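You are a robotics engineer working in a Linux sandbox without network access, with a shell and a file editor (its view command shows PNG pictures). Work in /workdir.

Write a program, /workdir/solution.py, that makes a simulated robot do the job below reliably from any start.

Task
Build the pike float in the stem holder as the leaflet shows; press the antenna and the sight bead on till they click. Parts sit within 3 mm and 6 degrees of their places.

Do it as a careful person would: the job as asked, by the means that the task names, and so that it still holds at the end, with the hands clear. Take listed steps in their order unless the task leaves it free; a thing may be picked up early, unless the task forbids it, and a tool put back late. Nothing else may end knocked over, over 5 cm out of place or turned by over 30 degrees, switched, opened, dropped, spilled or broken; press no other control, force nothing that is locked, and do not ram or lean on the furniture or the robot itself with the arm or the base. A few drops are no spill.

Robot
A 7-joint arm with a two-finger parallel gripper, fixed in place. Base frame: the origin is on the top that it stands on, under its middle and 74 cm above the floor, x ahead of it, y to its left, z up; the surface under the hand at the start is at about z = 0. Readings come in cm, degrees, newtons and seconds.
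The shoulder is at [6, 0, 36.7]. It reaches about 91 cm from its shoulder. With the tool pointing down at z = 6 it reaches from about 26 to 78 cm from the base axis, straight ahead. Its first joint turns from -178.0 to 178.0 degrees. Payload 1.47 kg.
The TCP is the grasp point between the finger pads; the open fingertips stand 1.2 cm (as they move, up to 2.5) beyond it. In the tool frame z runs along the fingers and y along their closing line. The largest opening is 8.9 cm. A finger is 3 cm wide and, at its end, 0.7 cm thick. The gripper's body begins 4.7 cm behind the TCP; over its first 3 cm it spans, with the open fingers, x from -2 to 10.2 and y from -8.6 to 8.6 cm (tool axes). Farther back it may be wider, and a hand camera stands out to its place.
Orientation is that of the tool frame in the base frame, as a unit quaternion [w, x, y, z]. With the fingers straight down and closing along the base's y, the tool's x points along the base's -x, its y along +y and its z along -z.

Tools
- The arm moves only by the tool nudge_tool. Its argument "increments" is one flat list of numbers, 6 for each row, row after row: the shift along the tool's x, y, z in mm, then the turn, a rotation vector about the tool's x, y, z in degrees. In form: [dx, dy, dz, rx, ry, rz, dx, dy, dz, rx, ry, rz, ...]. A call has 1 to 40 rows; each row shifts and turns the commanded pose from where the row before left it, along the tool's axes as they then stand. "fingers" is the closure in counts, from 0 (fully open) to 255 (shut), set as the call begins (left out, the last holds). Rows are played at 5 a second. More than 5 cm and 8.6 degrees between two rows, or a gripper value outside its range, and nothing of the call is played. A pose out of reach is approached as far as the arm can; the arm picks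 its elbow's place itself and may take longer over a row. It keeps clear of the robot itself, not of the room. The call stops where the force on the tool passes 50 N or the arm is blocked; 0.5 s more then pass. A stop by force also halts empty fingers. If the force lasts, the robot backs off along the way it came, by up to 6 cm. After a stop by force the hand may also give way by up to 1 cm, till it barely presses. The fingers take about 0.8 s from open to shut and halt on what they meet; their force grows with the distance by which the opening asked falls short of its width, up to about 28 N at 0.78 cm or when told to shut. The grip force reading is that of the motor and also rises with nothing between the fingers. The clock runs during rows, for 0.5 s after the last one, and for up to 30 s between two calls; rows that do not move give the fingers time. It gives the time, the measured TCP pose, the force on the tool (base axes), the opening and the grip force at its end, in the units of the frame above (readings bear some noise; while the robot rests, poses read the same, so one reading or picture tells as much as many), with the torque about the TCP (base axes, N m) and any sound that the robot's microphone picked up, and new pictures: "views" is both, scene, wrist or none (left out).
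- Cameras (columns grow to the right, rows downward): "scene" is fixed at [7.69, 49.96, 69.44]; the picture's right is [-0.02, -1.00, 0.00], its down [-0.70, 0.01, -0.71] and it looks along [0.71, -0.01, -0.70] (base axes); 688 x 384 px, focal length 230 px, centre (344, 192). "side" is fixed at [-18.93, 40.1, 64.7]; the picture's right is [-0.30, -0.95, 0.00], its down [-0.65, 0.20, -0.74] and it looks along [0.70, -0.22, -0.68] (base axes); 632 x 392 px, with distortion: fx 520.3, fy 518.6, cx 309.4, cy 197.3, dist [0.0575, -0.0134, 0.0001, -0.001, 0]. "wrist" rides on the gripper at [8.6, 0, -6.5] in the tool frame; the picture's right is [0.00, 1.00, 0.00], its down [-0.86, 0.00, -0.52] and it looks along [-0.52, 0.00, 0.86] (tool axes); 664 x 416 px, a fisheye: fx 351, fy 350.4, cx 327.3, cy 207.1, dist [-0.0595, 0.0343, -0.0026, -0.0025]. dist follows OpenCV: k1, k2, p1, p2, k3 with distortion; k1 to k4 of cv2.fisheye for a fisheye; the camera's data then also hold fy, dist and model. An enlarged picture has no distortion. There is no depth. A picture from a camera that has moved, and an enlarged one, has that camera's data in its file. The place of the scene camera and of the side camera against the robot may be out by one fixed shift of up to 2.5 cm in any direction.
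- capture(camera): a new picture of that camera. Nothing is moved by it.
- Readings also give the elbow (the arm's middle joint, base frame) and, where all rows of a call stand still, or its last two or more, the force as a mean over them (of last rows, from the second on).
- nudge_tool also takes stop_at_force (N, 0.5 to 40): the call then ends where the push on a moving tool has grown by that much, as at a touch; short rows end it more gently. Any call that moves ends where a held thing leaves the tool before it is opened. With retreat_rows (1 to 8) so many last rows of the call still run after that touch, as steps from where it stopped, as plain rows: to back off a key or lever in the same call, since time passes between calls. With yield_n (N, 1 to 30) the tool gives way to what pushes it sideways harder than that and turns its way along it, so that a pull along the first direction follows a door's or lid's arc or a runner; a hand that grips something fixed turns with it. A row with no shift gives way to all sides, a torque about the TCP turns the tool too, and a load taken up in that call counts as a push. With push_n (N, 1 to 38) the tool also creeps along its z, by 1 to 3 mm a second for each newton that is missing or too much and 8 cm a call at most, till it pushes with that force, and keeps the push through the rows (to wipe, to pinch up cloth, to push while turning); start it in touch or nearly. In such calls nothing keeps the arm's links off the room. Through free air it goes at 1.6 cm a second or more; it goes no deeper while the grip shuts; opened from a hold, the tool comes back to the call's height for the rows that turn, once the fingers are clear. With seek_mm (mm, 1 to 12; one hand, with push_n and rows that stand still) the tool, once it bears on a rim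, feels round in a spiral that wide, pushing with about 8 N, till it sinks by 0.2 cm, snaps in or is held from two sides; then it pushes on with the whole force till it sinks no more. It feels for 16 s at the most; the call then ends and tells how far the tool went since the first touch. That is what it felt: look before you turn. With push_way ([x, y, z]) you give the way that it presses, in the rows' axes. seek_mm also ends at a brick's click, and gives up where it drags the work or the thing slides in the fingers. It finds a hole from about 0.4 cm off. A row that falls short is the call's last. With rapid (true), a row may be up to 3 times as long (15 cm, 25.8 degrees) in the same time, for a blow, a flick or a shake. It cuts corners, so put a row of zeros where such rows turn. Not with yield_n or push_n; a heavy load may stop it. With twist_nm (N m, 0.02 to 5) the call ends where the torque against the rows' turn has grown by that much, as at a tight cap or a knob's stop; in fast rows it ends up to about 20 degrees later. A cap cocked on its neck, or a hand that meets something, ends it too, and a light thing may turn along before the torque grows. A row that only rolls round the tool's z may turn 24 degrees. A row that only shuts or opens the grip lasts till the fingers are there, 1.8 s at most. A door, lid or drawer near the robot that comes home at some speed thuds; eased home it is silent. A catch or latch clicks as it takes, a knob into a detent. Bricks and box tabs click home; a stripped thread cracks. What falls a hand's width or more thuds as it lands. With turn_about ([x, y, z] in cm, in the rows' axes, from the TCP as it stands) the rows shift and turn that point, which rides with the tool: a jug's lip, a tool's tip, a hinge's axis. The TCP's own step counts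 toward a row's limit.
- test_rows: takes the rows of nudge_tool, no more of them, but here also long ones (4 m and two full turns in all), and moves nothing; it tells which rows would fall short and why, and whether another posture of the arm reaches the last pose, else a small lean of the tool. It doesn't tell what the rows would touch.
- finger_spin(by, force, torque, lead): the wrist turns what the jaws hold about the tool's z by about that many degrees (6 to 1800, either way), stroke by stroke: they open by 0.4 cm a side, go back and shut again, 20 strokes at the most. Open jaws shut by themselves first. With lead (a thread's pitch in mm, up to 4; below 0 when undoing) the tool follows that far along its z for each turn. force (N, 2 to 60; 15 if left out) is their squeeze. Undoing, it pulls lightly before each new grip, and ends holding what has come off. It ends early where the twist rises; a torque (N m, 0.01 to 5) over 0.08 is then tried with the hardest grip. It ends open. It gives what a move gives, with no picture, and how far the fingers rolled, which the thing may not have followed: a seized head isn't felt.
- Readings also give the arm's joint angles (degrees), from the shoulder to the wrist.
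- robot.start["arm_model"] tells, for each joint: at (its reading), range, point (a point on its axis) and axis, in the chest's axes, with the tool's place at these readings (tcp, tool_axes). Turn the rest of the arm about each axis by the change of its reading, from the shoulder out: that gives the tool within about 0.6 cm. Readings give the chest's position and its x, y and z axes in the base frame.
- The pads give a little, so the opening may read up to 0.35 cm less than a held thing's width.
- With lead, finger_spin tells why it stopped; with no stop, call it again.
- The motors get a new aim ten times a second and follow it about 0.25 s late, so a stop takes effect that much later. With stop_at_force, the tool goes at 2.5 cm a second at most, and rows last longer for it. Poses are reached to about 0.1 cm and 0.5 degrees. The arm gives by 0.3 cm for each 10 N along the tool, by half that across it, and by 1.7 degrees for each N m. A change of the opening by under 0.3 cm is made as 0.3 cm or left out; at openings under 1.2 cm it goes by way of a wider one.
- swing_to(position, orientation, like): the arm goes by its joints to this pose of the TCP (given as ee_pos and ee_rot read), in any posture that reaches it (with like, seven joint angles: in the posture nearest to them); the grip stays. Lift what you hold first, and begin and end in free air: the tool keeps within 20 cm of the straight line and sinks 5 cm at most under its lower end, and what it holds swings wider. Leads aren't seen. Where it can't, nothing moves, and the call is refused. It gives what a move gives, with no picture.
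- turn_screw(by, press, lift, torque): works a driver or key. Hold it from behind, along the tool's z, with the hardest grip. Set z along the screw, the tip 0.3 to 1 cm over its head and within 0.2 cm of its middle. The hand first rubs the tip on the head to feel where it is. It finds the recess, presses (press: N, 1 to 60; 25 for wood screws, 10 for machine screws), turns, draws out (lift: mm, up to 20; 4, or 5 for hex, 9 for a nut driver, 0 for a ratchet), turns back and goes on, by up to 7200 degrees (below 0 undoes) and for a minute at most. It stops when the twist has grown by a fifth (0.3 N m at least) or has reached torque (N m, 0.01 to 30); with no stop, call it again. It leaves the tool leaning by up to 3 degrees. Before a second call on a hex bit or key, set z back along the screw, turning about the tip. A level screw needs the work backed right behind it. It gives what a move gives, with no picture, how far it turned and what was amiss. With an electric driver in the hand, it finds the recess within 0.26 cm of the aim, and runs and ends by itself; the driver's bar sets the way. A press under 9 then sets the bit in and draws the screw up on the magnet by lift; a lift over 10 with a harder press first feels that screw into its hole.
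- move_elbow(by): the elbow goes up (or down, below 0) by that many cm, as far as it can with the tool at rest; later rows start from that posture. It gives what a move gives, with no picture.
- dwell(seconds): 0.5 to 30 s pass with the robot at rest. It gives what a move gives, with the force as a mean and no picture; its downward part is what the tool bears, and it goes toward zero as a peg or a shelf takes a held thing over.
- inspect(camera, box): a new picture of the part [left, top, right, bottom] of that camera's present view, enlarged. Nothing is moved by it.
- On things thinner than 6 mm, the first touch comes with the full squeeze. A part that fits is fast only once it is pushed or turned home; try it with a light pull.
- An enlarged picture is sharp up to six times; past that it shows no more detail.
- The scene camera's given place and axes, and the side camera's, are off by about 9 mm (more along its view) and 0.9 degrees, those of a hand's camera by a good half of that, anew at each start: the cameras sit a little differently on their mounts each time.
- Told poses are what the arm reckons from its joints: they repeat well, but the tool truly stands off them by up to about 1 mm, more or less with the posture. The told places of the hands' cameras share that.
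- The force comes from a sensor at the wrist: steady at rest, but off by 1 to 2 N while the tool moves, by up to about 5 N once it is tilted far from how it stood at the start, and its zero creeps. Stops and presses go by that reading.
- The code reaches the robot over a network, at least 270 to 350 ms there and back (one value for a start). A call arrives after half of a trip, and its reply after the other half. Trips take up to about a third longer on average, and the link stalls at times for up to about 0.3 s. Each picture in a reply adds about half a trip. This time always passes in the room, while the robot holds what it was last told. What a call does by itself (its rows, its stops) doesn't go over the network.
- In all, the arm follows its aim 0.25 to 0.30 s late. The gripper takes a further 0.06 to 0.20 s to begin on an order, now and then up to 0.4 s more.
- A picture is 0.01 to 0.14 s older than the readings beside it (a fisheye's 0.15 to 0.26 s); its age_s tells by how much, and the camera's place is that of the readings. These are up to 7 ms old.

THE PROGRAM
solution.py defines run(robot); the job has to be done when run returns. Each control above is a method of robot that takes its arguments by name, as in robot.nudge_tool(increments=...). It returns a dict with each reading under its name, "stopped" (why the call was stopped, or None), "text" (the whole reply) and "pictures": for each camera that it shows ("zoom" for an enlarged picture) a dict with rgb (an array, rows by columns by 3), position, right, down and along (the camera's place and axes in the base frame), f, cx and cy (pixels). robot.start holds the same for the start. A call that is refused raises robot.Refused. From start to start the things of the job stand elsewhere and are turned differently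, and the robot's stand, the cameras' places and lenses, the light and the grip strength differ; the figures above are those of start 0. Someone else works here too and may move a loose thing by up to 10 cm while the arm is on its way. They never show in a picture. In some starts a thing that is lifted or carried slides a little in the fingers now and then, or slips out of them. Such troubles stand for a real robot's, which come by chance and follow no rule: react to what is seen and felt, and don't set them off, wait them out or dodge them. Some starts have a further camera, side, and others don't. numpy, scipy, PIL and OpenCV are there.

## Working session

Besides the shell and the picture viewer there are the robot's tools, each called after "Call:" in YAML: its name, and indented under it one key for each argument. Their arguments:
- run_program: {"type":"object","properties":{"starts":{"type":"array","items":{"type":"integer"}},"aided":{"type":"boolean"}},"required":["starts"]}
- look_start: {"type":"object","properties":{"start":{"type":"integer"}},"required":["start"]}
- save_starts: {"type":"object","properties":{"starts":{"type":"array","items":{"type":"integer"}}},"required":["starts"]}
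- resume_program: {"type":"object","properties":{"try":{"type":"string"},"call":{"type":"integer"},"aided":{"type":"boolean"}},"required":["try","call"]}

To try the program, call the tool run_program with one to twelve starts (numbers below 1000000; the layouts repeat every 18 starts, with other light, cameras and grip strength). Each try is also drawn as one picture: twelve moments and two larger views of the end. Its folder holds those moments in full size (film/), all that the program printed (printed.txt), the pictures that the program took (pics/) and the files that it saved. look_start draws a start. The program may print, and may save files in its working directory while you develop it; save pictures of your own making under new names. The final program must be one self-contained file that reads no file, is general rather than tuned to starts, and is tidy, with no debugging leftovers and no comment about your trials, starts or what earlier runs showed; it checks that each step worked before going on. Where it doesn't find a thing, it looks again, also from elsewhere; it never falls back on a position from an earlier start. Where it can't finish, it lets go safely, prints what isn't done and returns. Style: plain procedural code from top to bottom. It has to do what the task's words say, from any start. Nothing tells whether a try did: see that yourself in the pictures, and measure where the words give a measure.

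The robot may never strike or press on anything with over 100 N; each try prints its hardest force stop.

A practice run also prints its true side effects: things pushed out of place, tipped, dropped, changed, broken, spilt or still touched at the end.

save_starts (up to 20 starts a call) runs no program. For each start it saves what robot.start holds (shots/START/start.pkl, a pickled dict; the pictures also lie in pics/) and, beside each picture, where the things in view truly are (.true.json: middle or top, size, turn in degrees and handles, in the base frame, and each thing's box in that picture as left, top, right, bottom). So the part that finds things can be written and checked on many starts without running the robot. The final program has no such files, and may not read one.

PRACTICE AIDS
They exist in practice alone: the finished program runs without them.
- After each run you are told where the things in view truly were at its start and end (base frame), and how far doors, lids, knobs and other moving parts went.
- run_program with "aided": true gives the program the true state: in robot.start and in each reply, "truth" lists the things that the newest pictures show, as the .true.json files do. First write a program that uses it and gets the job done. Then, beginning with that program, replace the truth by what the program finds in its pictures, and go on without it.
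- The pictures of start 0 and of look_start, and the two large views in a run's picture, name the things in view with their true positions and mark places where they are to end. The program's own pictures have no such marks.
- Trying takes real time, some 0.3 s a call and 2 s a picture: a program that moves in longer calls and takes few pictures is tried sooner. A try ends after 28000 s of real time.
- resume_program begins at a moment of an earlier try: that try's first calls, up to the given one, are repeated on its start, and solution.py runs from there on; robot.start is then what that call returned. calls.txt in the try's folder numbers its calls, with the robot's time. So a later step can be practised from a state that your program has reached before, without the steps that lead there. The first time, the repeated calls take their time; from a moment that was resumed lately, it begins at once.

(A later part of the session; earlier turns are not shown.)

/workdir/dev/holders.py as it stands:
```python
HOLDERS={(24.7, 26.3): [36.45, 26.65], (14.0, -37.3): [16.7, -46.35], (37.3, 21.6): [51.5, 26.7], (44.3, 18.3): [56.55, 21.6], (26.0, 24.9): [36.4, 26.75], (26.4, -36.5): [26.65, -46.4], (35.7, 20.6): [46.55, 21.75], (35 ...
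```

```bash
cd /workdir/dev; cat p3_see.py
```

```text
# ---------------------------------------------------------------- pictures

def learn_camera(start):
    lens = dict(start["pictures"]["wrist"])
    lens["position"] = (lens["position"] - now["position"]) @ now["axes"]
    for axis in ("right", "down", "along"):
        lens[axis] = lens[axis] @ now["axes"]
    camera.update(lens=lens, mount=np.zeros(6), bench=None)


def eye(view):
    return view["position"] + view["tool"] @ camera["mount"][:3]


def project(view, points):
    axes = np.array([view["right"], view["down"], view["along"]]) @ turn(view["tool"] @ camera["mount"][3:]).T
    x, y, z = np.tensordot(axes, points - eye(view), (1, -1))
    if view.get("model") == "fisheye":
        radius = np.hypot(x, y) + 1e-9
        angle = np.minimum(np.arctan2(radius, z), 1.4)
        scale = angle * np.polyval([*view["dist"][::-1], 1], angle ** 2) / radius
    else:
        scale = 1 / np.maximum(z, 1e-3)
    return np.stack([view["f"] * x * scale + view["cx"], view.get("fy", view["f"]) * y * scale + view["cy"]], -1)


def sample(view, image, points):
    """The image's values at a two-dimensional array of points; NaN where they are out of view."""
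    pixels = project(view, points).astype(np.float32)
    return cv2.remap(image, pixels, None, cv2.INTER_LINEAR, borderValue=(np.nan,) * 4)


def pixel_size(view, point):
    return np.linalg.norm(point - eye(view)) / view["f"]


def blurred(image, sigma):
    return cv2.GaussianBlur(image.astype(np.float32), (0, 0), sigma)


def likeness(view, colour):
    """For each pixel, from 0 to 1, how well it has the named colour."""
    low, high = np.array(COLOURS[colour], np.float32).T
    margin = np.minimum(view["tint"] - low, high - view["tint"]) / np.float32([0.04, 0.08, 0.2])
    return np.clip(margin.min(2) + 0.5, 0, 1)


def develop(view, tool):
    """Adds a smoothed picture and its colours relative to the bench, which shadows hardly alter."""
    wide = view.get("model") == "fisheye"
    view.update(tool=tool, smooth=blurred(view["rgb"], 0.8 if wide else 1.5))
    red, green, blue = np.moveaxis(np.log(view["smooth"] + 6), 2, 0)
    tint = view["tint"] = np.dstack([red - green, blue - green, green])
    if camera["bench"] is None:
        wooden = (abs(tint[..., 0] - 0.27) < 0.2) & (abs(tint[..., 1] + 0.42) < 0.26)
        camera["bench"] = np.median(tint[wooden][:, :2], axis=0)
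    tint[..., :2] -= camera["bench"]
    bench, box = likeness(view, "bench") + 1e-3, (31, 31) if wide else (301, 301)
    tint[..., 2] -= cv2.blur(green * bench, box) / cv2.blur(bench, box)
    if wide:
        rows, columns = np.indices(green.shape) / np.array(green.shape)[:, None, None]
        tint[(rows > 0.63) & (abs(columns - 0.5) > 0.15)] = np.nan  # the open fingers stand here
    return view


def capture(robot):
    return develop(robot.capture(camera="wrist")["pictures"]["wrist"], now["axes"])


def zoom(robot, point, reach):
    """An enlarged picture of what lies within reach of a point."""
    lens, local = dict(camera["lens"], tool=np.eye(3)), (point - now["position"]) @ now["axes"]
    size = np.array(lens["rgb"].shape[1::-1])
    half = int(np.clip(reach / pixel_size(lens, local), 56, size[1] // 2 - 1))
    middle = np.clip(project(lens, local), half, size - half).astype(int)
    box = np.r_[middle - half, middle + half].tolist()
    return develop(robot.inspect(camera="wrist", box=box)["pictures"]["zoom"], now["axes"])


# ---------------------------------------------------------------- fitting shapes to pictures

def facing_frame(axis, sight):
    """Axes for a round shape: towards the camera, sideways and along the shape."""
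    out = unit(sight - axis * (sight @ axis) + 1e-6 * np.roll(axis, 1))
    return np.array([out, np.cross(axis, out), axis])


def outline(shape, axis, sight):
    """Points, from the shape's centre, on the edges that a camera at sight sees, and their normals."""
    frame, profile, slopes = facing_frame(axis, sight), shape["profile"], shape["slopes"]
    far, _, high = frame @ sight
    spacing = max(shape["radius"], shape["height"] / 4) / 9
    points, tangents = [], []
    for i, (radius, height) in enumerate(profile):
        circle = heading(np.linspace(0, 360, int(np.clip(6 * radius / spacing, 16, 48)), endpoint=False))
        beside = slopes[max(i - 1, 0):i + 1, :, None]
        seen = beside[:, 1] * (far * circle[:, 0] - radius) > beside[:, 0] * (high - height)
        circle = circle[seen.any(0) & (shape["creased"][i] | ~seen.all(0)) | (shape is HOLE)]
        points.append(radius * circle + height * UP)
        tangents.append(np.cross(UP, circle))
    grazing = (profile[:-1, 0] + slopes[:, 0] * (high - profile[:-1, 1]) / (slopes[:, 1] + 1e-9)) / far
    for i in np.flatnonzero(abs(grazing) < 1):
        count = int(np.ceil(np.linalg.norm(profile[i + 1] - profile[i]) / spacing))
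        line = np.linspace(profile[i], profile[i + 1], 2 * count + 1)[1::2]
        for side in heading(np.degrees(np.arccos(grazing[i])) * np.array([-1, 1])):
            points.append(line @ [side, UP])
            tangents.append(np.tile(slopes[i] @ [side, UP], (count, 1)))
    points, tangents = np.concatenate(points) @ frame, np.concatenate(tangents) @ frame
    return points, unit(np.cross(points - sight, tangents))


def surfaces(shape, axis, sight):
    """For each colour of the shape, points on it that face a camera at sight."""
    frame, circle, painted = facing_frame(axis, sight), heading(np.arange(0.0, 360, 24)), {}
    for i, paint in enumerate(shape["paints"]):
        start, end = shape["profile"][i:i + 2]
        normals = (circle * shape["slopes"][i, 1] - UP * shape["slopes"][i, 0]) @ frame
        for radius, height in np.linspace(start, end, 2 * int(np.linalg.norm(end - start)) + 3)[1::2] if paint else []:
            points = (circle * radius + UP * height) @ frame
            painted.setdefault(paint, []).extend(points[np.sum(unit(sight - points) * normals, 1) > 0.22])
    return {paint: np.array(points) for paint, points in painted.items() if points}


def nearest_edges(view, points, normals, window):
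    """How far along each normal the picture has an edge, and how clear that edge is (0 to 1)."""
    pixel = pixel_size(view, points.mean(0))
    offsets = pixel * np.arange(-int(2.5 * window / pixel) - 3, int(2.5 * window / pixel) + 4)
    lines = sample(view, view["smooth"], points[:, None] + normals[:, None] * offsets[:, None])
    slope = np.nan_to_num(np.linalg.norm(np.gradient(lines, axis=1), axis=2))
    best = np.argmax((slope * np.exp(-0.5 * (offsets / window) ** 2))[:, 1:-1], axis=1) + 1
    before, peak, after = (slope[np.arange(len(best)), best + i] for i in (-1, 0, 1))
    fraction = np.clip((before - after) / (2 * (before - 2 * peak + after) - 1e-9), -1, 1)
    return offsets[best] + pixel * fraction, peak / (peak + 2.5)


def refine(shape, views, centre, axis, reach, play):
    """Pulls a pose onto the pictures' edges; play is how far it may shift (x, y, z) and lean.

    Returns the pose and the share of the outline that the pictures bear out.
    """
    first_centre, first_axis = centre, axis
    looseness = np.r_[play[:3], np.radians([play[3]] * 3)]
    finest = max(0.025, 0.8 * pixel_size(views[0], centre))
    for window in np.r_[np.geomspace(max(reach, finest), finest, 10), finest, finest]:
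        rows = [np.diag(2 * window / looseness)]
        gaps = [rows[0] @ np.r_[first_centre - centre, np.cross(axis, first_axis)]]
        support = []
        for view in views:
            points, normals = outline(shape, axis, eye(view) - centre)
            gap, clear = nearest_edges(view, centre + points, normals, window)
            weight = clear / np.sqrt(1 + (gap / window) ** 2)
            rows.append(np.c_[normals, np.cross(points, normals)] * weight[:, None])
            gaps.append(gap * weight)
            support.append(np.mean(weight > 0.4))
        step = np.linalg.lstsq(np.vstack(rows), np.concatenate(gaps), rcond=None)[0]
        centre, axis = centre + step[:3], turn(np.degrees(step[3:])) @ axis
    return centre, axis, np.mean(support)


def cue_maps(shape, view, sigma):
    """Pictures of where the view has edges and where it has each of the shape's colours."""
    logarithm = np.log(blurred(view["rgb"], max(sigma, 1)) + 10)
    edges = max(sigma, 1) * np.linalg.norm(np.concatenate(np.gradient(logarithm, axis=(0, 1)), 2), axis=2)
    maps = {paint: blurred(likeness(view, paint), sigma) for paint in set(shape["paints"]) - {None}}
    return edges / (edges + 0.12), maps


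def rate(shape, view, cues, centres, axis):
    """For each of the centres, how much edge lies on the outline and how well the colours agree."""
    def mean(image, points):
        return np.nan_to_num(sample(view, image, centres[:, None] + points)).mean(1)

    sight = eye(view) - centres.mean(0)
    painted = surfaces(shape, axis, sight)
    colours = [mean(cues[1][paint], points) for paint, points in painted.items()] or [np.ones(len(centres))]
    shares = [np.sqrt(len(points)) for points in painted.values()] or [1]
    return mean(cues[0], outline(shape, axis, sight)[0]), np.average(colours, 0, shares)


def match(shape, views, poses, offsets, play):
    """The best fit of a shape near any of the poses: its centre, its axis and a score from 0 to 1."""
    offsets = offsets.reshape(-1, 3)
    step = np.linalg.norm(offsets[1] - offsets[0])
    cues = [cue_maps(shape, view, 0.4 * step / pixel_size(view, poses[0][0])) for view in views]
    trials = []
    for centre, axis in poses:
        edges, colours = np.mean([rate(shape, *seen, centre + offsets, axis) for seen in zip(views, cues)], axis=0)
        merit = edges * (colours + 0.3)
        trials.append((merit.max(), centre + offsets[merit.argmax()], axis))
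    fits = []
    cues = [cue_maps(shape, view, 0.5) for view in views]
    for _, centre, axis in sorted(trials, key=lambda trial: -trial[0])[:4]:
        freedom = play if abs(axis[2]) > 0.99 or play is LEVEL_SHIFT else [*play[:3], max(play[3], 10)]
        centre, axis, support = refine(shape, views, centre, axis, step, freedom)
        colours = np.mean([rate(shape, *seen, centre[None], axis)[1] for seen in zip(views, cues)])
        fits.append((centre, axis, support * colours))
    return max(fits, key=lambda fit: fit[2])


def match_resting(part, views, spot):
    """Fits a part near a spot in each of the ways in which it can rest on the bench or on something flat.

    A fit that leans oddly or sinks into the bench gets a lower score.
    """
    yaws = range(0, 180 if part.get("reversible") else 360, 5 if part is STEM else 20)
    axes = [leaning(tilt, yaw) for tilt in part["tilts"] for yaw in (yaws if 0 < tilt < 180 else [0])]
    floors = [0, BOARD_TOP]
    floors += [HOLDER_TOP] * int(level_distance(spot, world["holder"]) < 4)
    floors += [BLOCK_TOP] * int("board" in world and level_distance(spot, world["board"][0]) < 3)
    poses = [(at_height(spot, floor + rest_height(part, axis)), axis) for axis in axes for floor in floors]
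    offsets = square_grid(3.2, 19) if part is BELLY else square_grid(1.4, 15)
    centre, axis, score = match(part, views, poses, offsets, [1, 1, 0.5, 0.3])
    lean = abs(np.degrees(np.arccos(np.clip(axis[2], -1, 1))) - np.array(part["tilts"])).min()
    return centre, axis, score - 0.01 * lean - max(rest_height(part, axis) - centre[2] - 0.2, 0)


def turn_bead(views, pose):
    """The pose of the bead, which can rest at any tilt, turned to where the views show its dark hole."""
    ball, radius = along(BEAD, pose, BEAD["grip"]), BEAD["grip"]
    axes = np.concatenate([leaning(tilt, np.arange(0, 360, 3)) for tilt in range(50, 180, 3)])
    across = unit(np.cross(axes, UP))
    circle = heading(np.arange(0, 360, 30))[:, :2] @ np.stack([across, np.cross(axes, across)], 1)
    contrast = 0
    for view in views:
        red = np.log(view["smooth"][..., 0] + 6)
        hole = sample(view, red, ball - (radius - 0.1) * axes[:, None] + 0.13 * circle)
        face = sample(view, red, ball - radius * axes[:, None] + 0.55 * circle)
        contrast += np.nan_to_num(face.min(1) - hole.mean(1)) * (axes @ unit(ball - eye(view)) > 0.2)
    if contrast.max() < 0.25:
        return pose
    axis = axes[contrast.argmax()]
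    return refine(BEAD, views, ball + axis * (BEAD["height"] / 2 - radius), axis, 0.1, [1, 1, 0.5, 10])[:2]
```

```bash
cd /workdir/dev; cat p4_survey.py p5_room.py
```

```text
# ---------------------------------------------------------------- surveying the bench

def averaged(image, mask):
    return cv2.filter2D(np.nan_to_num(image), -1, np.float32(mask / mask.sum()))


def around(image, inner, outer):
    """The mean of a map over the ring between two radii around each cell."""
    cells = int(outer / CELL) + 1
    distance = np.linalg.norm(square_grid(cells * CELL, 2 * cells + 1), axis=2)
    return averaged(image, (distance >= inner) & (distance <= outer))


def peaks(score, grid, least):
    """The places of a map's distinct peaks, the highest first."""
    found = (score == ndimage.maximum_filter(score, int(4 / CELL))) & (score > max(least, 0.33 * score.max()))
    return grid[found][np.argsort(-score[found])]


def bench_grid(middle):
    return at_height(middle, 0) + square_grid(CELL * (MAP_CELLS - 1) / 2, MAP_CELLS)


def holder_spot(views, least):
    """The place that looks most like a small dark-wood block with a hole in it and grey tabs beside it."""
    grid = bench_grid(np.mean([eye(view) + 25 * view["along"] for view in views], axis=0)) + UP * HOLDER_TOP
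    total = count = 0
    for view in views:
        cues = np.dstack([likeness(view, "dark wood"), likeness(view, "grey"), view["tint"][..., 2]])
        wood, grey, light = np.moveaxis(sample(view, cues, grid), 2, 0)
        block = np.maximum(around(wood, 1.2, 2.7) - around(wood, 4.8, 6.0), 0) * (around(grey, 5.5, 7.0) < 0.3)
        hole = np.clip(around(light, 1.0, 2.0) - around(light, 0, 0.45), 0, 1)
        total += ndimage.maximum_filter(block * hole * np.clip(around(grey, 3.3, 5.2) / 0.1, 0.4, 1), 5)
        count += np.isfinite(wood)
    return peaks(blurred(total / (count + 0.5), 2), grid, least)[:1]


def calibrate(views, spot):
    """Finds the holder's hole and the camera's true mount from pictures of the hole taken from all sides."""
    sightings = []
    for view in views:
        centre, _, score = match(HOLE, [view], [(spot, UP)], square_grid(2.0, 33), LEVEL_SHIFT)
        if score > 0.6:
            sightings.append((view, project(view, centre)))

    def misses(unknowns):
        camera["mount"], hole = unknowns[:6], at_height(unknowns[6:], HOLDER_TOP)
        gaps = [(project(view, hole) - pixel) * pixel_size(view, hole) / 0.02 for view, pixel in sightings]
        return np.concatenate(gaps + [unknowns[:6] / 0.45])

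    solution = least_squares(misses, np.r_[np.zeros(6), spot[:2]], loss="cauchy", f_scale=3).x
    if np.sum(abs(misses(solution)[:-6]) < 5) < 14:
        camera["mount"] = np.zeros(6)
        return None
    return at_height(solution[6:], HOLDER_TOP)


def carve(view):
    """Clears from the obstacle map all the space through which the view sees the bench."""
    bench = likeness(view, "bench")
    low = np.maximum(bench, likeness(view, "dark wood"))
    for solid, level in zip(world["solid"], LEVELS):
        solid &= ~(sample(view, low if level > HOLDER_TOP else bench, world["grid"] + UP * level) > 0.7)


def bulky_things(views):
    """Where something broad, like a leaning leaflet or a wall, hides the bench from most views."""
    wood = np.array([sample(view, np.maximum(likeness(view, "bench"), likeness(view, "dark wood")), world["grid"])
                     for view in views])
    hidden = blurred(np.nansum(wood, axis=0) / (np.isfinite(wood).sum(0) + 0.01), 1) < 0.6
    for operation, size in [(cv2.MORPH_OPEN, 3), (cv2.MORPH_CLOSE, 5), (cv2.MORPH_OPEN, 45), (cv2.MORPH_CLOSE, 45)]:
        hidden = cv2.morphologyEx(hidden.astype(np.uint8), operation, cv2.getStructuringElement(cv2.MORPH_ELLIPSE, (size, size)))
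    return hidden


def colour_maps(part, views, height):
    """For each view, maps of where it shows the part's colour, and where wood, at this height."""
    for view in views:
        colour = np.max([likeness(view, colour) for colour in part["colours"]], axis=0)
        wood = np.maximum(likeness(view, "bench"), likeness(view, "dark wood"))
        yield np.moveaxis(sample(view, np.dstack([colour, wood]), world["grid"] + UP * height), 2, 0)


def blob_map(part, views, radius, heights):
    """Where the views show, at these heights, a blob of the part's colour with wood around it."""
    total = count = 0
    for height in heights:
        for colour, wood in colour_maps(part, views, height):
            blob = around(colour, 0.3 * (radius > 0.65), radius) - around(colour, radius + 0.3, radius + 0.8)
            total += np.maximum(blob, 0) * around(wood, radius + 0.6, radius + 1.6) ** 2
            count += np.isfinite(colour)
    return total / (count + len(heights))


def rod_map(part, views):
    """Where the views show the part lying on the bench as a rod with wood on both sides."""
    maps = np.array(list(colour_maps(part, views, 0.5)))
    colour, wood = np.nansum(maps, axis=0) / (np.isfinite(maps).sum(0, dtype=np.float32) + 1)
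    best = 0
    for yaw in range(0, 180, 4):
        length, width, _ = np.moveaxis(square_grid(32 * CELL, 65) @ turn([0, 0, yaw]), 2, 0)
        rod, left, right = ((abs(length) < part["height"] / 2) & (abs(width - side) < 0.25) for side in (0, -1.2, 1.2))
        best = np.maximum(best, averaged(colour, rod) * averaged(wood, left) * averaged(wood, right))
    return best


def part_spots(part, views):
    """The places in the work area that look most like the part, standing or lying."""
    if part is STEM:
        scores = [blob_map(part, views, 0.25, [6, 9, 12, 15]), rod_map(part, views) - 0.3]
    elif part is ANTENNA:
        scores = [blob_map(part, views, part["radius"], [2, 4.5, 5.5]), rod_map(part, views) - 0.3]
    else:
        scores = [blob_map(part, views, part["radius"], [0.75 * part["height"]])]
    distance = level_distance(world["grid"], world["holder"])
    return peaks(blurred(np.max(scores, axis=0), 1) * (distance > 3.2) * (distance < WORK_RADIUS - 3), world["grid"], 0.04)


def map_bench(views):
    """Builds the obstacle map from survey pictures and notes where the loose parts seem to be."""
    world.update(grid=bench_grid(world["holder"]),
                 solid=np.ones((len(LEVELS), MAP_CELLS, MAP_CELLS), bool), spots={}, poses={})
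    world["bulky"] = bulky_things(views)
    for view in views:
        carve(view)
    for part in PARTS[world["built"]:]:
        spots = world["spots"][part["name"]] = part_spots(part, views)[:6]
        if len(spots):
            seeing = [view for view in views if np.isfinite(sample(view, view["tint"], spots[None, :1])).all()]
            nearest = sorted(seeing, key=lambda view: pixel_size(view, spots[0]))[:4]
            if nearest:
                world["poses"][part["name"]] = match_resting(part, nearest, spots[0])[:2]
    if "board" not in world and STEM["name"] in world["poses"] and ANTENNA["name"] in world["poses"]:
        world["board"] = [at_height(world["poses"][part["name"]][0], 0) for part in (STEM, ANTENNA)]


def tour(robot, middle, twist=0):
    """Takes the camera to places around a point, looking across it and outwards; yields at each."""
    rise(robot)
    for yaw, ahead, aside, pitch in [(45, -6, 9, 0), (135, -6, -9, 0), (225, -6, 9, 0), (315, -6, -9, 0),
                                     (315, 9, 0, -8), (225, 9, 0, -8), (135, 9, 0, -8), (45, 9, 0, -8)]:
        yaw += bearing(middle - arm["base"]) + twist
        position = at_height(middle + ahead * heading(yaw) + aside * heading(yaw + 90), TRAVEL_HEIGHT + 2)
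        if swing(robot, position, tool_axes(yaw, pitch)):
            yield


def study_holder(robot, spot):
    """Surveys the bench from around the holder and calibrates the camera on it. Tells whether it is the holder."""
    for _ in range(2):
        views, closeups = [], []
        for _ in tour(robot, spot):
            views.append(capture(robot))
            closeups.append(zoom(robot, spot, 4.5))
        spots = holder_spot(views, 0.13) if views else []
        if not len(spots):
            return False
        spot, previous = spots[0], spot
        if np.linalg.norm(spot - previous) < 2.5:
            break
    for yaw in bearing(spot - arm["base"]) + np.array([45, 135, 225, 315]):
        if swing(robot, at_height(spot - 2 * heading(yaw), 21), tool_axes(yaw)):
            closeups.append(zoom(robot, spot, 4.5))
    world["holder"] = calibrate(closeups, spot)
    if world["holder"] is None:
        return False
    world.pop("board", None)
    map_bench(views)
    return sum(part["name"] in world["poses"] for part in (CROWN, ANTENNA, BEAD)) > 1


def find_holder(robot):
    """Looks for the holder from high up, first where the scene camera is aimed and then to either side."""
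    scene = robot.start["pictures"]["scene"]
    aim = np.array(scene["position"]) - np.array(scene["along"]) * scene["position"][2] / scene["along"][2]
    outwards = unit(at_height(now["position"] - arm["base"], 0))
    nudge(robot, at_height(arm["base"] + 32 * outwards, 40) - now["position"])
    for least in (0.1, 0.05):
        for direction in bearing(aim - arm["base"]) + np.array([0, 30, -30, 60, -60]):
            position = at_height(arm["base"] + 32 * heading(direction), 40)
            views = [capture(robot) for yaw in (45, -45) if swing(robot, position, tool_axes(direction + yaw))]
            if views and any(study_holder(robot, spot) for spot in holder_spot(views, least)):
                return True
    return False


def survey_again(robot, part, attempt):
    """Maps the bench anew, each time from other places, leaning towards where the part was last seen."""
    lean = world["poses"].get(part["name"], [world["holder"]])[0] - world["holder"]
    lean = unit(lean) * min(np.linalg.norm(lean), 8) if attempt % 2 == 0 else 6 * heading(130.0 * attempt)
    views = [capture(robot) for _ in tour(robot, world["holder"] + lean, 15 * (attempt % 3 - 1))]
    if views:
        map_bench(views)


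# ---------------------------------------------------------------- keeping clear of things

def height_map(leaving_out):
    """How high things stand on the bench, but for one part."""
    grid = world["grid"]

    def distance(point):
        return level_distance(grid, point)

    def add(footprint, top):
        heights[footprint] = np.maximum(heights[footprint], top)

    levels = np.cumprod(world["solid"], axis=0).sum(0)
    heights = np.array([0] + LEVELS[1:] + LEVELS[-1:])[levels]
    poses = [(part, world["poses"][part["name"]]) for part in PARTS[world["built"]:] if part["name"] in world["poses"]]
    for part, (centre, _) in poses:
        if part is leaving_out:
            heights[distance(centre) < min(extent(part), 3.3) + 0.9] = 0
    slope = np.minimum(1 + 2.9 * CELL * cv2.distanceTransform(world["bulky"], cv2.DIST_L2, 5), 26.5)
    heights = np.where(world["bulky"], slope, heights)
    add(distance(world["holder"]) > WORK_RADIUS + 2, np.inf)
    add(distance(world["holder"]) < 4.0, HOLDER_TOP)
    if "board" in world:
        block, peg = world["board"]
        length, width = np.moveaxis((grid - block) @ turn([0, 0, bearing(peg - block)]), 2, 0)[:2]
        add((abs(length - 8) < 11.4) & (abs(width) < 4.1), BOARD_TOP)
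        add((abs(length) < 2.1) & (abs(width) < 2.1), BLOCK_TOP)
        add((abs(abs(length - 12) - 4) < 0.4) & (abs(width) < 0.4), 4.0)
    for part, (centre, axis) in poses + [(part, seated_pose(part)) for part in PARTS[:world["built"]]]:
        for radius, height in part["profile"] if part is not leaving_out else []:
            point = centre + height * axis
            add(distance(point) < radius + 0.1, point[2] + radius * np.hypot(axis[0], axis[1]))
    return heights


def map_room(leaving_out=None, floor=0.0):
    """Notes, for each half cm of height, how far each place is from anything that reaches up there."""
    heights = height_map(leaving_out)
    layers = [(heights > max(level, floor + 0.3)).astype(np.uint8) for level in np.arange(-0.5, 28, 0.5)]
    world["room"] = CELL * np.clip([cv2.distanceTransform(1 - layer, cv2.DIST_L2, 5)
                                    - cv2.distanceTransform(layer, cv2.DIST_L2, 5) for layer in layers], -99, 99)


def room(points):
    """The least distance of any of the points from an obstacle; below zero inside one."""
    cells = np.round((points - world["grid"][0, 0]) / [CELL, CELL, 0.5]).astype(int).reshape(-1, 3)
    x, y, z = np.clip(cells, 0, [MAP_CELLS - 1, MAP_CELLS - 1, len(world["room"]) - 1]).T
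    return world["room"][z, x, y].min()


def box_points(x, y, z, spacing):
    sides = [np.linspace(low, high, int(abs(high - low) / spacing) + 2) for low, high in (x, y, z)]
    return np.stack(np.meshgrid(*sides), -1).reshape(-1, 3)


def hand_points(opening):
    """Points that fill the fingers, and points that fill the rest of the hand, in the tool's axes."""
    half, tip = opening / 2, fingertip(opening)
    finger = np.vstack([box_points((-1.5, 1.5), (half, half + 0.7), (tip, tip - 2.3), 0.8),
                        box_points((-1.5, 1.5), (half, half + 1.6), (tip - 2.3, -2), 1.2)])
    body = [box_points((-1.6, 1.6), (-half - 4.2, half + 4.2), (-2, -4.7), 1.8),
            box_points((-4, 4), (-6.5, 6.5), (-5.5, -11), 2.5),
            box_points((2, 10.4), (-2, 2), (-4.7, -10), 2.5),
            box_points((-7.5, 5), (-5, 5), (-11, -28), 4)]
    return np.vstack([finger, finger * [1, -1, 1]]), np.vstack(body)


def crowding(hand, positions, axes):
    """A cost that grows as the hand, at any of the positions, comes near things or the bench."""
    fingers, body = (np.array(positions)[:, None] + points @ axes.T for points in hand)
    tightness = np.maximum([1.0 - room(fingers), 2.0 - room(body), 2.0 - body[..., 2].min()], 0)
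    return np.sum(tightness ** 2 * [12, 3, 3])


def reachable(position, axes):
    """Whether the arm can come down to this pose with no joint flipping over and its wrist clear."""
    above = at_height(position - 7 * axes[:, 2], TRAVEL_HEIGHT)
    postures = [posture(place, axes) for place in (position, at_height(position, TRAVEL_HEIGHT), above)]
    postures.append(roomy(above, levelled(axes))[1])
    if any(joints is None for joints in postures) or np.ptp(postures, axis=0).max() > 170:
        return False
    wrist = forward(postures[0])[2][5]
    return wrist[2] > 24 or wrist[2] > 8 and room(wrist - 6.5 * UP) > 6


def cheapest(options):
    """Of options (cost, position, axes, ...), the cheapest reachable one, or None."""
    return next((option for option in sorted(options, key=lambda option: option[0]) if reachable(*option[1:3])), None)
```

```bash
cd /workdir/dev; cat p6_job.py; cat hook.py x4.py
```

```text
# ---------------------------------------------------------------- finding and taking a part

def look_at(robot, point, reach, count=2):
    """Enlarged pictures of a point from different sides that give a free sight of it."""
    options, views = [], []
    for yaw in range(0, 360, 15):
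        for short, pitch in [(10, 0), (17, 18), (25, 25)]:
            position, axes = at_height(point - short * heading(yaw), TRAVEL_HEIGHT), tool_axes(yaw, pitch)
            lens = position + axes @ camera["lens"]["position"]
            sight = room(np.linspace(point, lens, 40)[5:])
            cost = 0.1 * pitch - 3 * min(sight, 2.5) - 0.3 * min(room(at_height(lens, 22)), 12)
            if level_distance(np.array([lens, position - 25 * axes[:, 2]]), world["holder"]).max() < WORK_RADIUS - 5:
                options.append((cost + 0.03 * np.linalg.norm(lens - now["position"]), position, axes, yaw))
    rise(robot)
    while len(views) < count and (option := cheapest(options)):
        _, position, axes, yaw = option
        options = [other for other in options if abs(wrapped(other[3] - yaw)) > 35 + 10 * count]
        if swing(robot, position, axes):
            carve(capture(robot))
            views.append(zoom(robot, point, reach))
    return views


def failures_at(point):
    """The tool's axes in each of the failed tries to take the present part at this place."""
    return [axes for centre, axes in world["failures"] if np.linalg.norm(centre - point) < 1]


def find(robot, part):
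    """Looks closely at the places where the part seems to be. Returns its likeliest pose, or None."""
    map_room(part)
    found, least = None, 0.6 if part.get("reversible") else 0.42
    enough = least + 0.15
    for spot in world["spots"][part["name"]]:
        views = look_at(robot, at_height(spot, min(part["height"] / 2, 5)), extent(part) + 2.5, 4 if part is BEAD else 2)
        if len(views) < 2:
            continue
        centre, axis, score = match_resting(part, views, spot)
        rivals = [shape for shape in LOOKALIKES if shape is not part] if part is STEEL_RING or part is COLLAR else []
        trust = score - 0.07 * len(failures_at(centre))
        if trust > least and all(match_resting(rival, views, centre)[2] < score for rival in rivals):
            least, found = trust, turn_bead(views, (centre, axis)) if part is BEAD else (centre, axis)
            world["poses"][part["name"]] = found
            if trust > enough:
                break
    return found


def upright_pitch(held_axis):
    """The tool's pitch at which a held part stands upright."""
    return bearing([-held_axis[2], -held_axis[0]])


def can_mount(part, held):
    """Whether the hand can hold the part upright, with the fingers not far below it."""
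    pitch = upright_pitch(held[1])
    fingers = hand_points(grip_width(part))[0]
    below = np.max((along(part, held, 0) - fingers) @ held[1])
    return -94 < pitch < 30 and abs(held[1][1]) < 0.25 and below < (1.2 if part is COLLAR else 3)


def plan_grasp(part, centre, axis):
    """The best way to take a resting part, or None: its cost, the tool's position and axes, the opening,
    the part's pose in the hand, and whether the hand would touch something else."""
    floor = centre[2] - rest_height(part, axis)
    floor = floor if floor > 0.5 else 0
    map_room(part, floor)
    width, point, options = grip_width(part), along(part, (centre, axis), part["grip"]), []
    yaws = bearing(axis) + np.arange(0, 360, 10 if abs(axis[2]) > 0.97 or part is BEAD else 180)
    for slack in (1.4, 0.7):
        hand = hand_points(width + slack)
        for yaw in yaws:
            for pitch in (0, 12, -12, 24, -24, 34, -36, -48):
                axes = tool_axes(yaw, pitch)
                corner = np.clip(pitch / 20, -1, 1) * (point[2] - floor < 1.6)
                depth = (point[2] - floor - 0.17 - abs(axes[2, 0]) * (1.5 - abs(corner))) / -axes[2, 2]
                if depth < 0.05:
                    continue
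                position = point - axes @ [corner, 0, fingertip(width) - min(depth, 1.2)]
                held = (centre - position) @ axes, axis @ axes
                if part.get("reversible") and not -130 < upright_pitch(held[1]) < 50:
                    held = held[0], -held[1]
                tightness = crowding(hand, position - np.outer([0, 3.5, 7], axes[:, 2]), axes)
                cost = tightness + (slack < 1) + 0.002 * abs(wrapped(yaw - bearing(point - arm["base"]) - 180))
                cost += 0.08 * abs(upright_pitch(held[1])) if can_mount(part, held) else 20 - 0.3 * pitch
                cost += 20 * abs(held[1][1])
                cost += sum(5 * max(np.trace(tried.T @ axes) - 2, 0) for tried in failures_at(centre))
                options.append((cost, position, axes, width + slack, held, tightness > 12))
    return cheapest(options)


def holding(part):
    return abs(now["opening"] - grip_width(part) + 0.05) < 0.3


def let_go(robot):
    set_fingers(robot, now["opening"] + 1.2)
    feel(robot, -3 * now["axes"][:, 2])
    rise(robot)
    set_fingers(robot, FULL_OPENING)


def take(robot, part, plan):
    """Picks the part up, after a last look from close by. Returns its pose in the hand, or None."""
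    _, position, axes, opening, held, _ = plan
    centre, axis = world["poses"][part["name"]]
    set_fingers(robot, opening)
    if travel(robot, position - 7 * axes[:, 2], axes):
        view = zoom(robot, centre, extent(part) + 1.2)
        seen, _, score = match(part, [view], [(centre, axis)], square_grid(0.6, 7), LEVEL_SHIFT)
        position = position + at_height(seen - centre, 0)
        if score > 0.2 and feel(robot, position - axes[:, 2] - now["position"]):
            bring(robot, np.zeros(3), position - axes[:, 2])
            if feel(robot, position - now["position"], 0.15) or np.linalg.norm(position - now["position"]) < 0.25:
                set_fingers(robot, 0)
                view = zoom(robot, seen, extent(part) + 1.2)
                gripped = match(part, [view], [(seen, axis)], square_grid(0.15, 3), LEVEL_SHIFT)
                held = ((gripped[0] if gripped[2] > 0.3 else seen) - now["position"]) @ now["axes"] * [1, 0, 1], held[1]
                if holding(part) and feel(robot, 4 * UP) and holding(part):
                    return held
    world["failures"].append((centre, axes))
    let_go(robot)
    return None


def laying_pitch(held):
    """The tool's pitch that brings the held part as near to upright as the bench allows."""
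    return np.clip(wrapped(upright_pitch(held[1]) + 50) - 50, -60, 24)


def resting_places(part, axis):
    """Free patches of the bench; for the crown on its side, which would roll over, the stem block's hole."""
    if part is CROWN and axis[2] < 0.6 and "board" in world:
        return [at_height(world["board"][0], BLOCK_TOP)]
    spots = at_height(world["holder"], 0) + square_grid(27, 19).reshape(-1, 3)
    return [spot for spot in spots if room(spot) > 4 and level_distance(spot, world["holder"]) < 28]


def lay_down(robot, part, held, pitch):
    """Lays the held part down, with the tool at this pitch, where it can be taken again."""
    map_room(part)
    hand, options, descent = hand_points(now["opening"] + 1.2), [], None
    for spot in resting_places(part, tool_axes(0, pitch) @ held[1]):
        for yaw in range(0, 360, 30):
            axes = tool_axes(yaw, pitch)
            position = spot + UP * rest_height(part, axes @ held[1]) - axes @ held[0]
            position[2] = max(position[2], -np.min(hand[0] @ axes[2]), 1.3 - np.min(hand[1] @ axes[2]))
            cost = crowding(hand, [position], axes) - min(room(spot), 10)
            options.append((cost + 0.2 * abs(level_distance(spot, arm["base"]) - 52), position, axes, spot))
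    while holding(part) and (option := cheapest(options)):
        _, position, axes, spot = option
        options = [other for other in options if level_distance(other[3], spot) > 8 or other[2][:, 1] @ axes[:, 1] < 0.7]
        if travel(robot, position + UP, axes):
            bring(robot, np.zeros(3), position + UP)
            world["spots"][part["name"]], descent = [spot], 1.4
            break
    if holding(part):
        feel(robot, -(descent or now["position"][2]) * UP, 0.1)
    let_go(robot)


def move_aside(robot, part):
    pose = find(robot, part)
    plan = pose and plan_grasp(part, *pose)
    held = plan and take(robot, part, plan)
    if held:
        lay_down(robot, part, held, laying_pitch(held))


def neighbour(part):
    """A loose part that lies right beside this one, or None."""
    poses = world["poses"]
    gaps = [(np.linalg.norm(poses[other["name"]][0] - poses[part["name"]][0]) - other["radius"] - part["radius"], other)
            for other in PARTS[world["built"] + 1:] if other["name"] in poses]
    gap, other = min(gaps, key=lambda entry: entry[0], default=(np.inf, None))
    return other if gap < 2 else None


# ---------------------------------------------------------------- putting a part on

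def receiver(part):
    """The shape that the part goes onto or into, and the height of that shape's top."""
    if part is STEM:
        return HOLE, HOLDER_TOP
    if part is BEAD:
        return ANTENNA, ANTENNA["seat"] + ANTENNA["height"]
    return STEM_TIP, STEM["seat"] + STEM["height"]


def inspect_held(robot, part, held):
    """The part's pose in the hand, measured anew if it has plainly slid between the fingers."""
    centre, axis = now["position"] + now["axes"] @ held[0], now["axes"] @ held[1]
    views = [zoom(robot, centre, extent(part) + 1.2)]
    offsets = square_grid(0.9, 13) @ now["axes"].T[[0, 2, 1]]
    still = match(part, views, [(centre, axis)], square_grid(0.15, 3), LEVEL_SHIFT)
    slid = match(part, views, [(centre, axis)], offsets, [1, 1, 1, 6])
    if slid[2] < 0.4 or np.linalg.norm(still[0] - centre) < 0.12 and still[2] > slid[2] - 0.2:
        return held
    return (slid[0] - now["position"]) @ now["axes"], slid[1] @ now["axes"]


def viewing_places(part, held, target, axes):
    """Two positions of the loaded hand from which the camera sees the target past the fingers."""
    ahead = held[0][2] + rest_height(part, -held[1]) + 4.5
    places = [target - axes @ [3, side, ahead] for side in (-4, 4)]
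    lowest = HOLDER_TOP + 3.5 - (axes @ along(part, held, 0))[2]
    return [at_height(place, max(place[2], lowest)) for place in places]


def plan_mount(part, held, target):
    """The tool's axes that hold the part upright and keep the hand clearest at the holder, or None."""
    map_room(part)
    body, options = hand_points(now["opening"] + 1.2)[1], []
    for turned in range(30, 331, 15):
        axes = tool_axes(bearing(target - arm["base"]) + turned, upright_pitch(held[1]))
        position, places = target - axes @ along(part, held, 0), viewing_places(part, held, target, axes)
        postures = [posture(place, axes) for place in places + [position, position - 4 * UP]]
        if all(joints is not None for joints in postures) and reachable(places[0], axes):
            cost = crowding((body, body), places + [position], axes) + 0.01 * abs(turned - 180)
            options.append((cost + 0.2 * max(max(joints[3] for joints in postures) - 145, 0), position, axes))
    option = cheapest(options)
    return option and option[2]


def thread(robot, part, held, target):
    """Sets the part's underside on the target, trying places around it until the part slides on."""
    mouth = along(part, held, 0)
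    around_it = [0.18 * heading(angle) for angle in range(0, 360, 60)] + [0.36 * heading(angle) for angle in range(0, 360, 30)]
    for offset in [np.zeros(3)] + around_it:
        bring(robot, mouth, target + offset + 0.4 * UP)
        feel(robot, -1.1 * UP, 0.1)
        if not holding(part):
            return False
        depth = target[2] - (now["position"] + now["axes"] @ mouth)[2]
        if depth > 0.45:
            return True
        nudge(robot, UP * (depth + 0.5))
    return False


def mount(robot, part, held):
    """Puts the held part on the float and lets go. Tells whether it got that far."""
    shape, top = receiver(part)
    target = at_height(world["holder"], top)
    axes = plan_mount(part, held, target)
    if axes is None:
        return False
    first, second = viewing_places(part, held, target, axes)
    if not travel(robot, first, axes) or not holding(part):
        return False
    views = [zoom(robot, target, shape["height"] + 2)]
    if not feel(robot, second - now["position"], 1.0):
        return False
    views.append(zoom(robot, target, shape["height"] + 2))
    pose = target - UP * shape["height"] / 2, UP
    *pose, score = match(shape, views, [pose], square_grid(1.2, 25), [1, 1, 0.05, 1])
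    if score > 0.4:
        target = along(shape, pose, shape["height"])
    held = inspect_held(robot, part, held)
    axes = turn(np.degrees(np.cross(axes @ held[1], UP))) @ axes
    adjust(robot, now["position"], axes)
    above = target - axes @ along(part, held, 0) + 1.5 * UP
    if above[2] > now["position"][2]:
        nudge(robot, at_height(now["position"], above[2]) - now["position"])
    feel(robot, at_height(above, now["position"][2]) - now["position"], 1.0)
    feel(robot, above - now["position"])
    if not thread(robot, part, held, target):
        return False
    lowest = part["seat"] - 0.4 - (axes @ along(part, held, 0))[2]
    feel(robot, UP * (max(lowest, STEM["seat"] + STEM["height"] - 4.2) - now["position"][2]), 0.15)
    let_go(robot)
    return True


def on_float(robot, part):
    """Looks for the part on the float. Returns its pose there, or None."""
    map_room(part)
    seat, axis = seated_pose(part)
    views = look_at(robot, seat, extent(part) + 2)
    if not views:
        return None
    centre, axis, score = match(part, views, [(seat, axis)], square_grid(0.8, 9), [1, 1, 1, 2])
    return (centre, axis) if score > 0.33 and abs(centre[2] - seat[2]) < 0.35 else None


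def press(robot):
    """Presses straight down, harder step by step, until there is a click; then takes the load off."""
    start, given = now["position"], np.zeros(3)
    while not now["clicked"] and np.linalg.norm(now["force"]) < 42 and given[2] > -6:
        shift = at_height(0.8 * (start - now["position"]), -0.25)
        given += shift
        if not nudge(robot, shift):
            return
    nudge(robot, -given)


def press_home(robot, part, pose):
    """Presses the part on with the fingertips, shut round the antenna's pin to keep it straight.

    Tells whether it clicked.
    """
    height, opening = part["press"]
    for turned in (180, 120, 240, 150):
        if now["clicked"] or pose is None:
            break
        touch = along(part, pose, height) + UP * fingertip(opening)
        set_fingers(robot, opening)
        if travel(robot, touch + 1.3 * UP, tool_axes(bearing(touch - arm["base"]) + turned)):
            bring(robot, np.zeros(3), touch + 1.3 * UP)
            if not feel(robot, -1.9 * UP, 0.1) and abs(now["position"][2] - touch[2]) < 0.45:
                nudge(robot, -0.15 * UP)
                set_fingers(robot, 0)
                press(robot)
        let_go(robot)
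        pose = on_float(robot, part)
    return now["clicked"] and pose is not None


def add_part(robot, part):
    """Finds, takes and mounts one part, starting over where a step fails. Tells whether it is on."""
    world["failures"], now["clicked"] = [], False
    laid_down = False
    for attempt in range(14):
        if attempt and not laid_down:
            survey_again(robot, part, attempt)
        pose = find(robot, part)
        plan = pose and plan_grasp(part, *pose)
        if plan and plan[-1] and attempt < 4 and neighbour(part):
            move_aside(robot, neighbour(part))
            laid_down = False
            continue
        held = plan and take(robot, part, plan)
        mounted = held and can_mount(part, held) and mount(robot, part, held)
        laid_down = held and not mounted and holding(part)
        if laid_down:
            hole_unseen = part is BEAD and pose[1][2] > 0.99
            lay_down(robot, part, held, -60 if hole_unseen else laying_pitch(held))
        elif held and not mounted:
            let_go(robot)
        if (mounted or attempt and not pose) and (pose := on_float(robot, part)):
            return "press" not in part or press_home(robot, part, pose)
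    return False


def run(robot):
    note(robot.start)
    learn_arm(robot.start)
    learn_camera(robot.start)
    world.clear()
    world["built"] = 0
    if find_holder(robot):
        build(robot)
    rise(robot)
    if world["built"] < len(PARTS):
        print("Not put on:", ", ".join(part["name"] for part in PARTS[world["built"]:]))


def build(robot):
    while world["built"] < len(PARTS) and add_part(robot, PARTS[world["built"]]):
        world["built"] += 1


# ================================================================ DEV HOOK
import pickle as _pk, time as _tm, traceback as _tb
_LOG = open("log.txt", "w"); _DEPTH = [0]; _TRUTH = {}; _CALL = [0]; _CLOCK = [0.0]; _REC = []
np.set_printoptions(suppress=True, precision=2, linewidth=200)
def _log(*a):
    _LOG.write("%4d %6.1f " % (_CALL[0], _CLOCK[0]) + "  " * _DEPTH[0] + " ".join(str(x) for x in a) + "\n"); _LOG.flush()
def _fmt(x):
    if isinstance(x, dict): return x.get("name", "view" if "rgb" in x else "shape")
    if isinstance(x, np.ndarray):
        if x.shape == (3, 3):
            return "R(yaw %.0f pitch %.1f)" % (bearing(x[:, 1]) - 90, bearing([-x[2, 2], -x[2, 0]]))
        return str(x) if x.size <= 12 else "arr%s" % (x.shape,)
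    if isinstance(x, (list, tuple)): return "(" + ", ".join(_fmt(y) for y in x[:6]) + ")"
    if isinstance(x, (float, np.floating)): return "%.2f" % x
    if isinstance(x, _Proxy): return ""
    return str(x)
def _true(part):
    t = _TRUTH.get("float stem" if part is STEM else part.get("name"))
    return "" if t is None else "TRUE %s tilt %s" % (t["centre"], t.get("tilt"))
class _Proxy:
    def __init__(s, r): s._r = r; s.start = r.start; s.Refused = r.Refused
    def __getattr__(s, name):
        f = getattr(s._r, name)
        def g(**k):
            _CALL[0] += 1
            try: r = f(**k)
            except s._r.Refused as e:
                _log("REFUSED", name, e); raise
            _CLOCK[0] = r.get("clock", _CLOCK[0])
            for t in r.get("truth", []) or []: _TRUTH[t["name"]] = t
            if "ee_pos" in r:
                heard = [l for l in r["text"].split("\n") if not l.startswith(("clock", "ee_", "ft_force", "moment", "opening", "finger_force", "joint angles", "elbow", "joints allow", "chest", "mean force", "stopped"))]
                _log("-", name[:5], r["ee_pos"], "F", r["ft_force"], "op", r["opening"], ("STOP " + r["stopped"][:90]) if r["stopped"] else "", [h[:90] for h in heard] or "")
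            return r
        return g
def _wrap(name, show=True):
    f = globals()[name]
    def g(*a, **k):
        t = _tm.process_time()
        if name == "add_part": _pk.dump(({k: v for k, v in world.items() if k not in ("room", "grid")}, camera, arm), open("state_%d_%04d.pkl" % (world["built"], _CALL[0]), "wb"))
        if show: _log(">", name, *[_fmt(x) for x in a])
        _DEPTH[0] += 1
        try: r = f(*a, **k)
        finally: _DEPTH[0] -= 1
        part = next((x for x in a if isinstance(x, dict) and "name" in x), None)
        _log("<", name, "" if show else _fmt(a[0]) if a else "", _fmt(r), _true(part) if part else "", "cpu %.1f" % (_tm.process_time() - t))
        if name == "match" and "model" not in a[1][0] or name == "match" and a[1][0].get("model") != "fisheye":
            if a[0] is not HOLE or len(a[1]) > 1:
                ims = []
                for v in a[1]:
                    im = v["rgb"].copy(); P, _ = outline(a[0], r[1], eye(v) - r[0])
                    for u in np.clip(project(v, r[0] + P), -999, 9999): cv2.circle(im, tuple(int(x * 16) for x in u), 20, (0, 255, 255), -1, cv2.LINE_AA, 4)
                    ims.append(cv2.resize(im, (400, 400), interpolation=cv2.INTER_AREA))
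                im = np.hstack(ims); cv2.putText(im, "%d %s %.2f" % (_CALL[0], _fmt(a[0]), r[2]), (4, 18), 0, 0.6, (255, 255, 255), 2)
                _REC.append(0); cv2.imwrite("m_%04d_%03d.jpg" % (_CALL[0], len(_REC)), im[..., ::-1])
        if name == "map_bench":
            for p in PARTS[world["built"]:]: _log("  spots", p["name"], _fmt([s[:2] for s in world["spots"][p["name"]]]), _fmt(world["poses"].get(p["name"])), _true(p))
        if name in ("inspect_held", "take") and r and part:
            t = _TRUTH.get("float stem" if part is STEM else part["name"])
            if t: _log("  inhand err", (np.array(t["centre"]) - now["position"]) @ now["axes"] - r[0], "tilt", t.get("tilt"), "est %.0f" % np.degrees(np.arccos((now["axes"] @ r[1])[2])))
        if name == "calibrate": _log("  mount", camera["mount"])
        if name in ("find", "take", "mount", "on_float") and not r: print(_CALL[0], name, "failed", part["name"])
        return r
    globals()[name] = g
for _n in "find_holder study_holder survey_again find take lay_down mount thread press on_float press_home add_part inspect_held".split(): _wrap(_n)
for _n in "match calibrate holder_spot map_bench plan_grasp plan_mount".split(): _wrap(_n, False)
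_develop = develop
_VIEWS = []
def develop(view, tool):
    _VIEWS.append((_CALL[0], {k: v for k, v in view.items() if k != "rgb"}, cv2.imencode(".png", view["rgb"])[1], tool, now["position"], dict(_TRUTH)))
    return _develop(view, tool)
_run = run
def run(robot):
    for t in robot.start.get("truth", []) or []: _TRUTH[t["name"]] = t
    try: _run(_Proxy(robot))
    except Exception:
        _log(_tb.format_exc()); print(_tb.format_exc()[-1200:])
    finally:
        _pk.dump((_VIEWS, {k: camera.get(k) for k in ("mount", "bench")}, world.get("holder")), open("views.pkl", "wb"))
        print("built", world.get("built"), "calls", _CALL[0], "clock", _CLOCK[0], "cpu %.0f" % _tm.process_time())

def _restore(robot, path):
    w, c, a = _pk.load(open(path, "rb"))
    world.update(w, grid=bench_grid(w["holder"])); camera.update(c); arm.update(a)
    note(robot.dwell(seconds=0.5))

_can, _lay, _mount, _add = can_mount, laying_pitch, mount, add_part
_X = dict(first=False, mode=None)
def can_mount(part, held): return False if _X["first"] and _X["mode"] == "turn" else _can(part, held)
def laying_pitch(held):
    if _X["first"] and _X["mode"] == "turn":
        _X["first"] = False; return -60
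    return _lay(held)
def mount(robot, part, held):
    if _X["first"] and _X["mode"] == "drop":
        _X["first"] = False
        rise(robot); s = (0.37 * (world["built"] + 1) + abs(robot.start["ee_pos"][1])) % 1
        nudge(robot, at_height(world["holder"] - now["position"], 0) * 0.7 * s)
        nudge(robot, at_height(unit(world["holder"] - now["position"]), 0) * 4, step=1.0, fingers=0)
        note(robot.dwell(seconds=3)); capture(robot)
        print("dropped", part["name"], _true(part))
        return False
    return _mount(robot, part, held)
def add_part(robot, part):
    _X["first"] = True
    return _add(robot, part)
_run0 = _run
def _run(robot):
    _X["mode"] = _MODES.get(robot.start["ee_pos"][0], "drop"); print("mode", _X["mode"])
    _run0(robot)
_MODES = {39.33: 'turn', 44.53: 'turn'}
```

```bash
cd /workdir; ls; ls runs 2>/dev/null | tail -30; cat dev/lg.sh dev/stats.py dev/mm.py dev/rv.py dev/off.py
```

```text
dev
pics
runs
shots
solution.py
start0
011_start22
011_start27
011_start30
011_start32
012_start10
013_start1
013_start12
013_start14
013_start3
013_start4
013_start9
014_start9
015_start9
016_start9
017_start14
018_start1
019_start1
019_start13
019_start2
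019_start3
019_start4
019_start5
020_start1
020_start19
021_start1
021_start19
022_start0
022_start5
022_start6
022_start7
#!/bin/bash
# lg.sh run from to
awk -v a=$2 -v b=$3 '$1>=a && $1<=b' /workdir/runs/$1/log.txt | grep -v "> \(find\|take\|add_p\|on_f\|insp\|mount\|thread\|lay_d\)" | sed 's/ cpu [0-9.]*$//; s/the force on the tool changed by as much.*/touch/; s/   */ /g' | cut -c1-${4:-170}
import re,sys,glob,collections,numpy as np
S=collections.defaultdict(list)
for d in sum([glob.glob('/workdir/runs/%s*'%a) for a in sys.argv[1:]],[]):
    stack=[];n=0
    for l in open(d+'/log.txt'):
        m=re.match(r'\s*(\d+)\s+[\d.]+\s+([<>]) (\w+)',l)
        if not m: continue
        if m[2]=='>': stack.append(m[3]); n=0; continue
        if stack and stack[-1]==m[3]: stack.pop(); continue
        if m[3]=='match' and stack:
            k=re.search(r'match (.*?) \(\[(.*?)\], \[(.*?)\], ([\d.]+)\)( TRUE (\[.*?\]))?',l)
            if not k or not k[6]: 
                if k and stack[-1]=='mount': S['mount',k[1],True].append(float(k[4]))
                continue
            if stack[-1] not in('find','take','on_float','inspect_held'): continue
            n+=1
            e=np.linalg.norm(np.array(k[2].split(),float)-np.array(eval(k[6])))
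            S[stack[-1]+(str(n) if stack[-1] in('take','inspect_held') else ''),k[1],bool(e<0.6)].append(float(k[4]))
for k in sorted(S): print(k,' '.join('%d'%(100*x) for x in sorted(S[k])))
import sys,glob,cv2,numpy as np
# mm.py run pattern...
r=sys.argv[1]; fs=[]
for p in sys.argv[2:]: fs+=sorted(glob.glob(f'/workdir/runs/{r}/m_{int(p):04d}_*.jpg'))[:1]
ims=[cv2.imread(f) for f in fs]
ims=[np.pad(i,((0,0),(0,800-i.shape[1]),(0,0))) if i.shape[1]<800 else i[:,:800] for i in ims]
if len(ims)%2: ims.append(ims[0]*0)
cv2.imwrite('/workdir/dev/a.png',np.vstack([np.hstack(ims[i:i+2]) for i in range(0,len(ims),2)]))
exec(open('/workdir/dev/off.py').read())
def runviews(d):
    V,cam,H=pickle.load(open(d+'/views.pkl','rb'))
    camera.update(cam); world['holder']=H
    return V
def dv(e):
    call,meta,png,tool,pos,T=e
    return develop(dict(meta,rgb=cv2.imdecode(png,1)),tool)
def logcalls(d,pat): return [(int(l.split()[0]),l) for l in open(d+'/log.txt') if pat in l]
from data import *
exec(''.join(open(f'/workdir/dev/{f}.py').read() for f in ('p1_head','p2_move','p3_see','p4_survey','p5_room','p6_job')))
import time
np.set_printoptions(suppress=True,linewidth=200,precision=2)
from holders import HOLDERS
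NAMES=dict(zip([p['name'] for p in PARTS],['float stem']+[p['name'] for p in PARTS[1:]]))
def closes(s):
    out,T,H=pickle.load(open(glob.glob(f'/workdir/runs/011_start{s}/close.pkl')[0],'rb'))
    camera.update(mount=np.zeros(6),bench=None)
    for tag,v,P in out: develop(v,v['tool'])
    return out,T,H
def draw(part,v,c,a,im=None):
    im=v['rgb'].copy() if im is None else im; P,n=outline(part,a,eye(v)-c)
    for u in project(v,c+P): cv2.circle(im,tuple(int(x*16) for x in u),16,(0,255,255),-1,cv2.LINE_AA,4)
    return im
DBG=[]
def old(s):
    v,T,H=load(s); H=np.array(HOLDERS[tuple(T['float stem']['centre'][:2])])
    camera.update(mount=np.zeros(6),bench=None)
    vs=[develop(pic,R) for pic,p,R,_ in v]
    return vs,T,H
def dist(sp,c): return ' '.join('%.0f:%.2f'%(d,x) for d,x in zip(np.linalg.norm(sp[:3,:2]-c[:2],axis=1),DBG))
```

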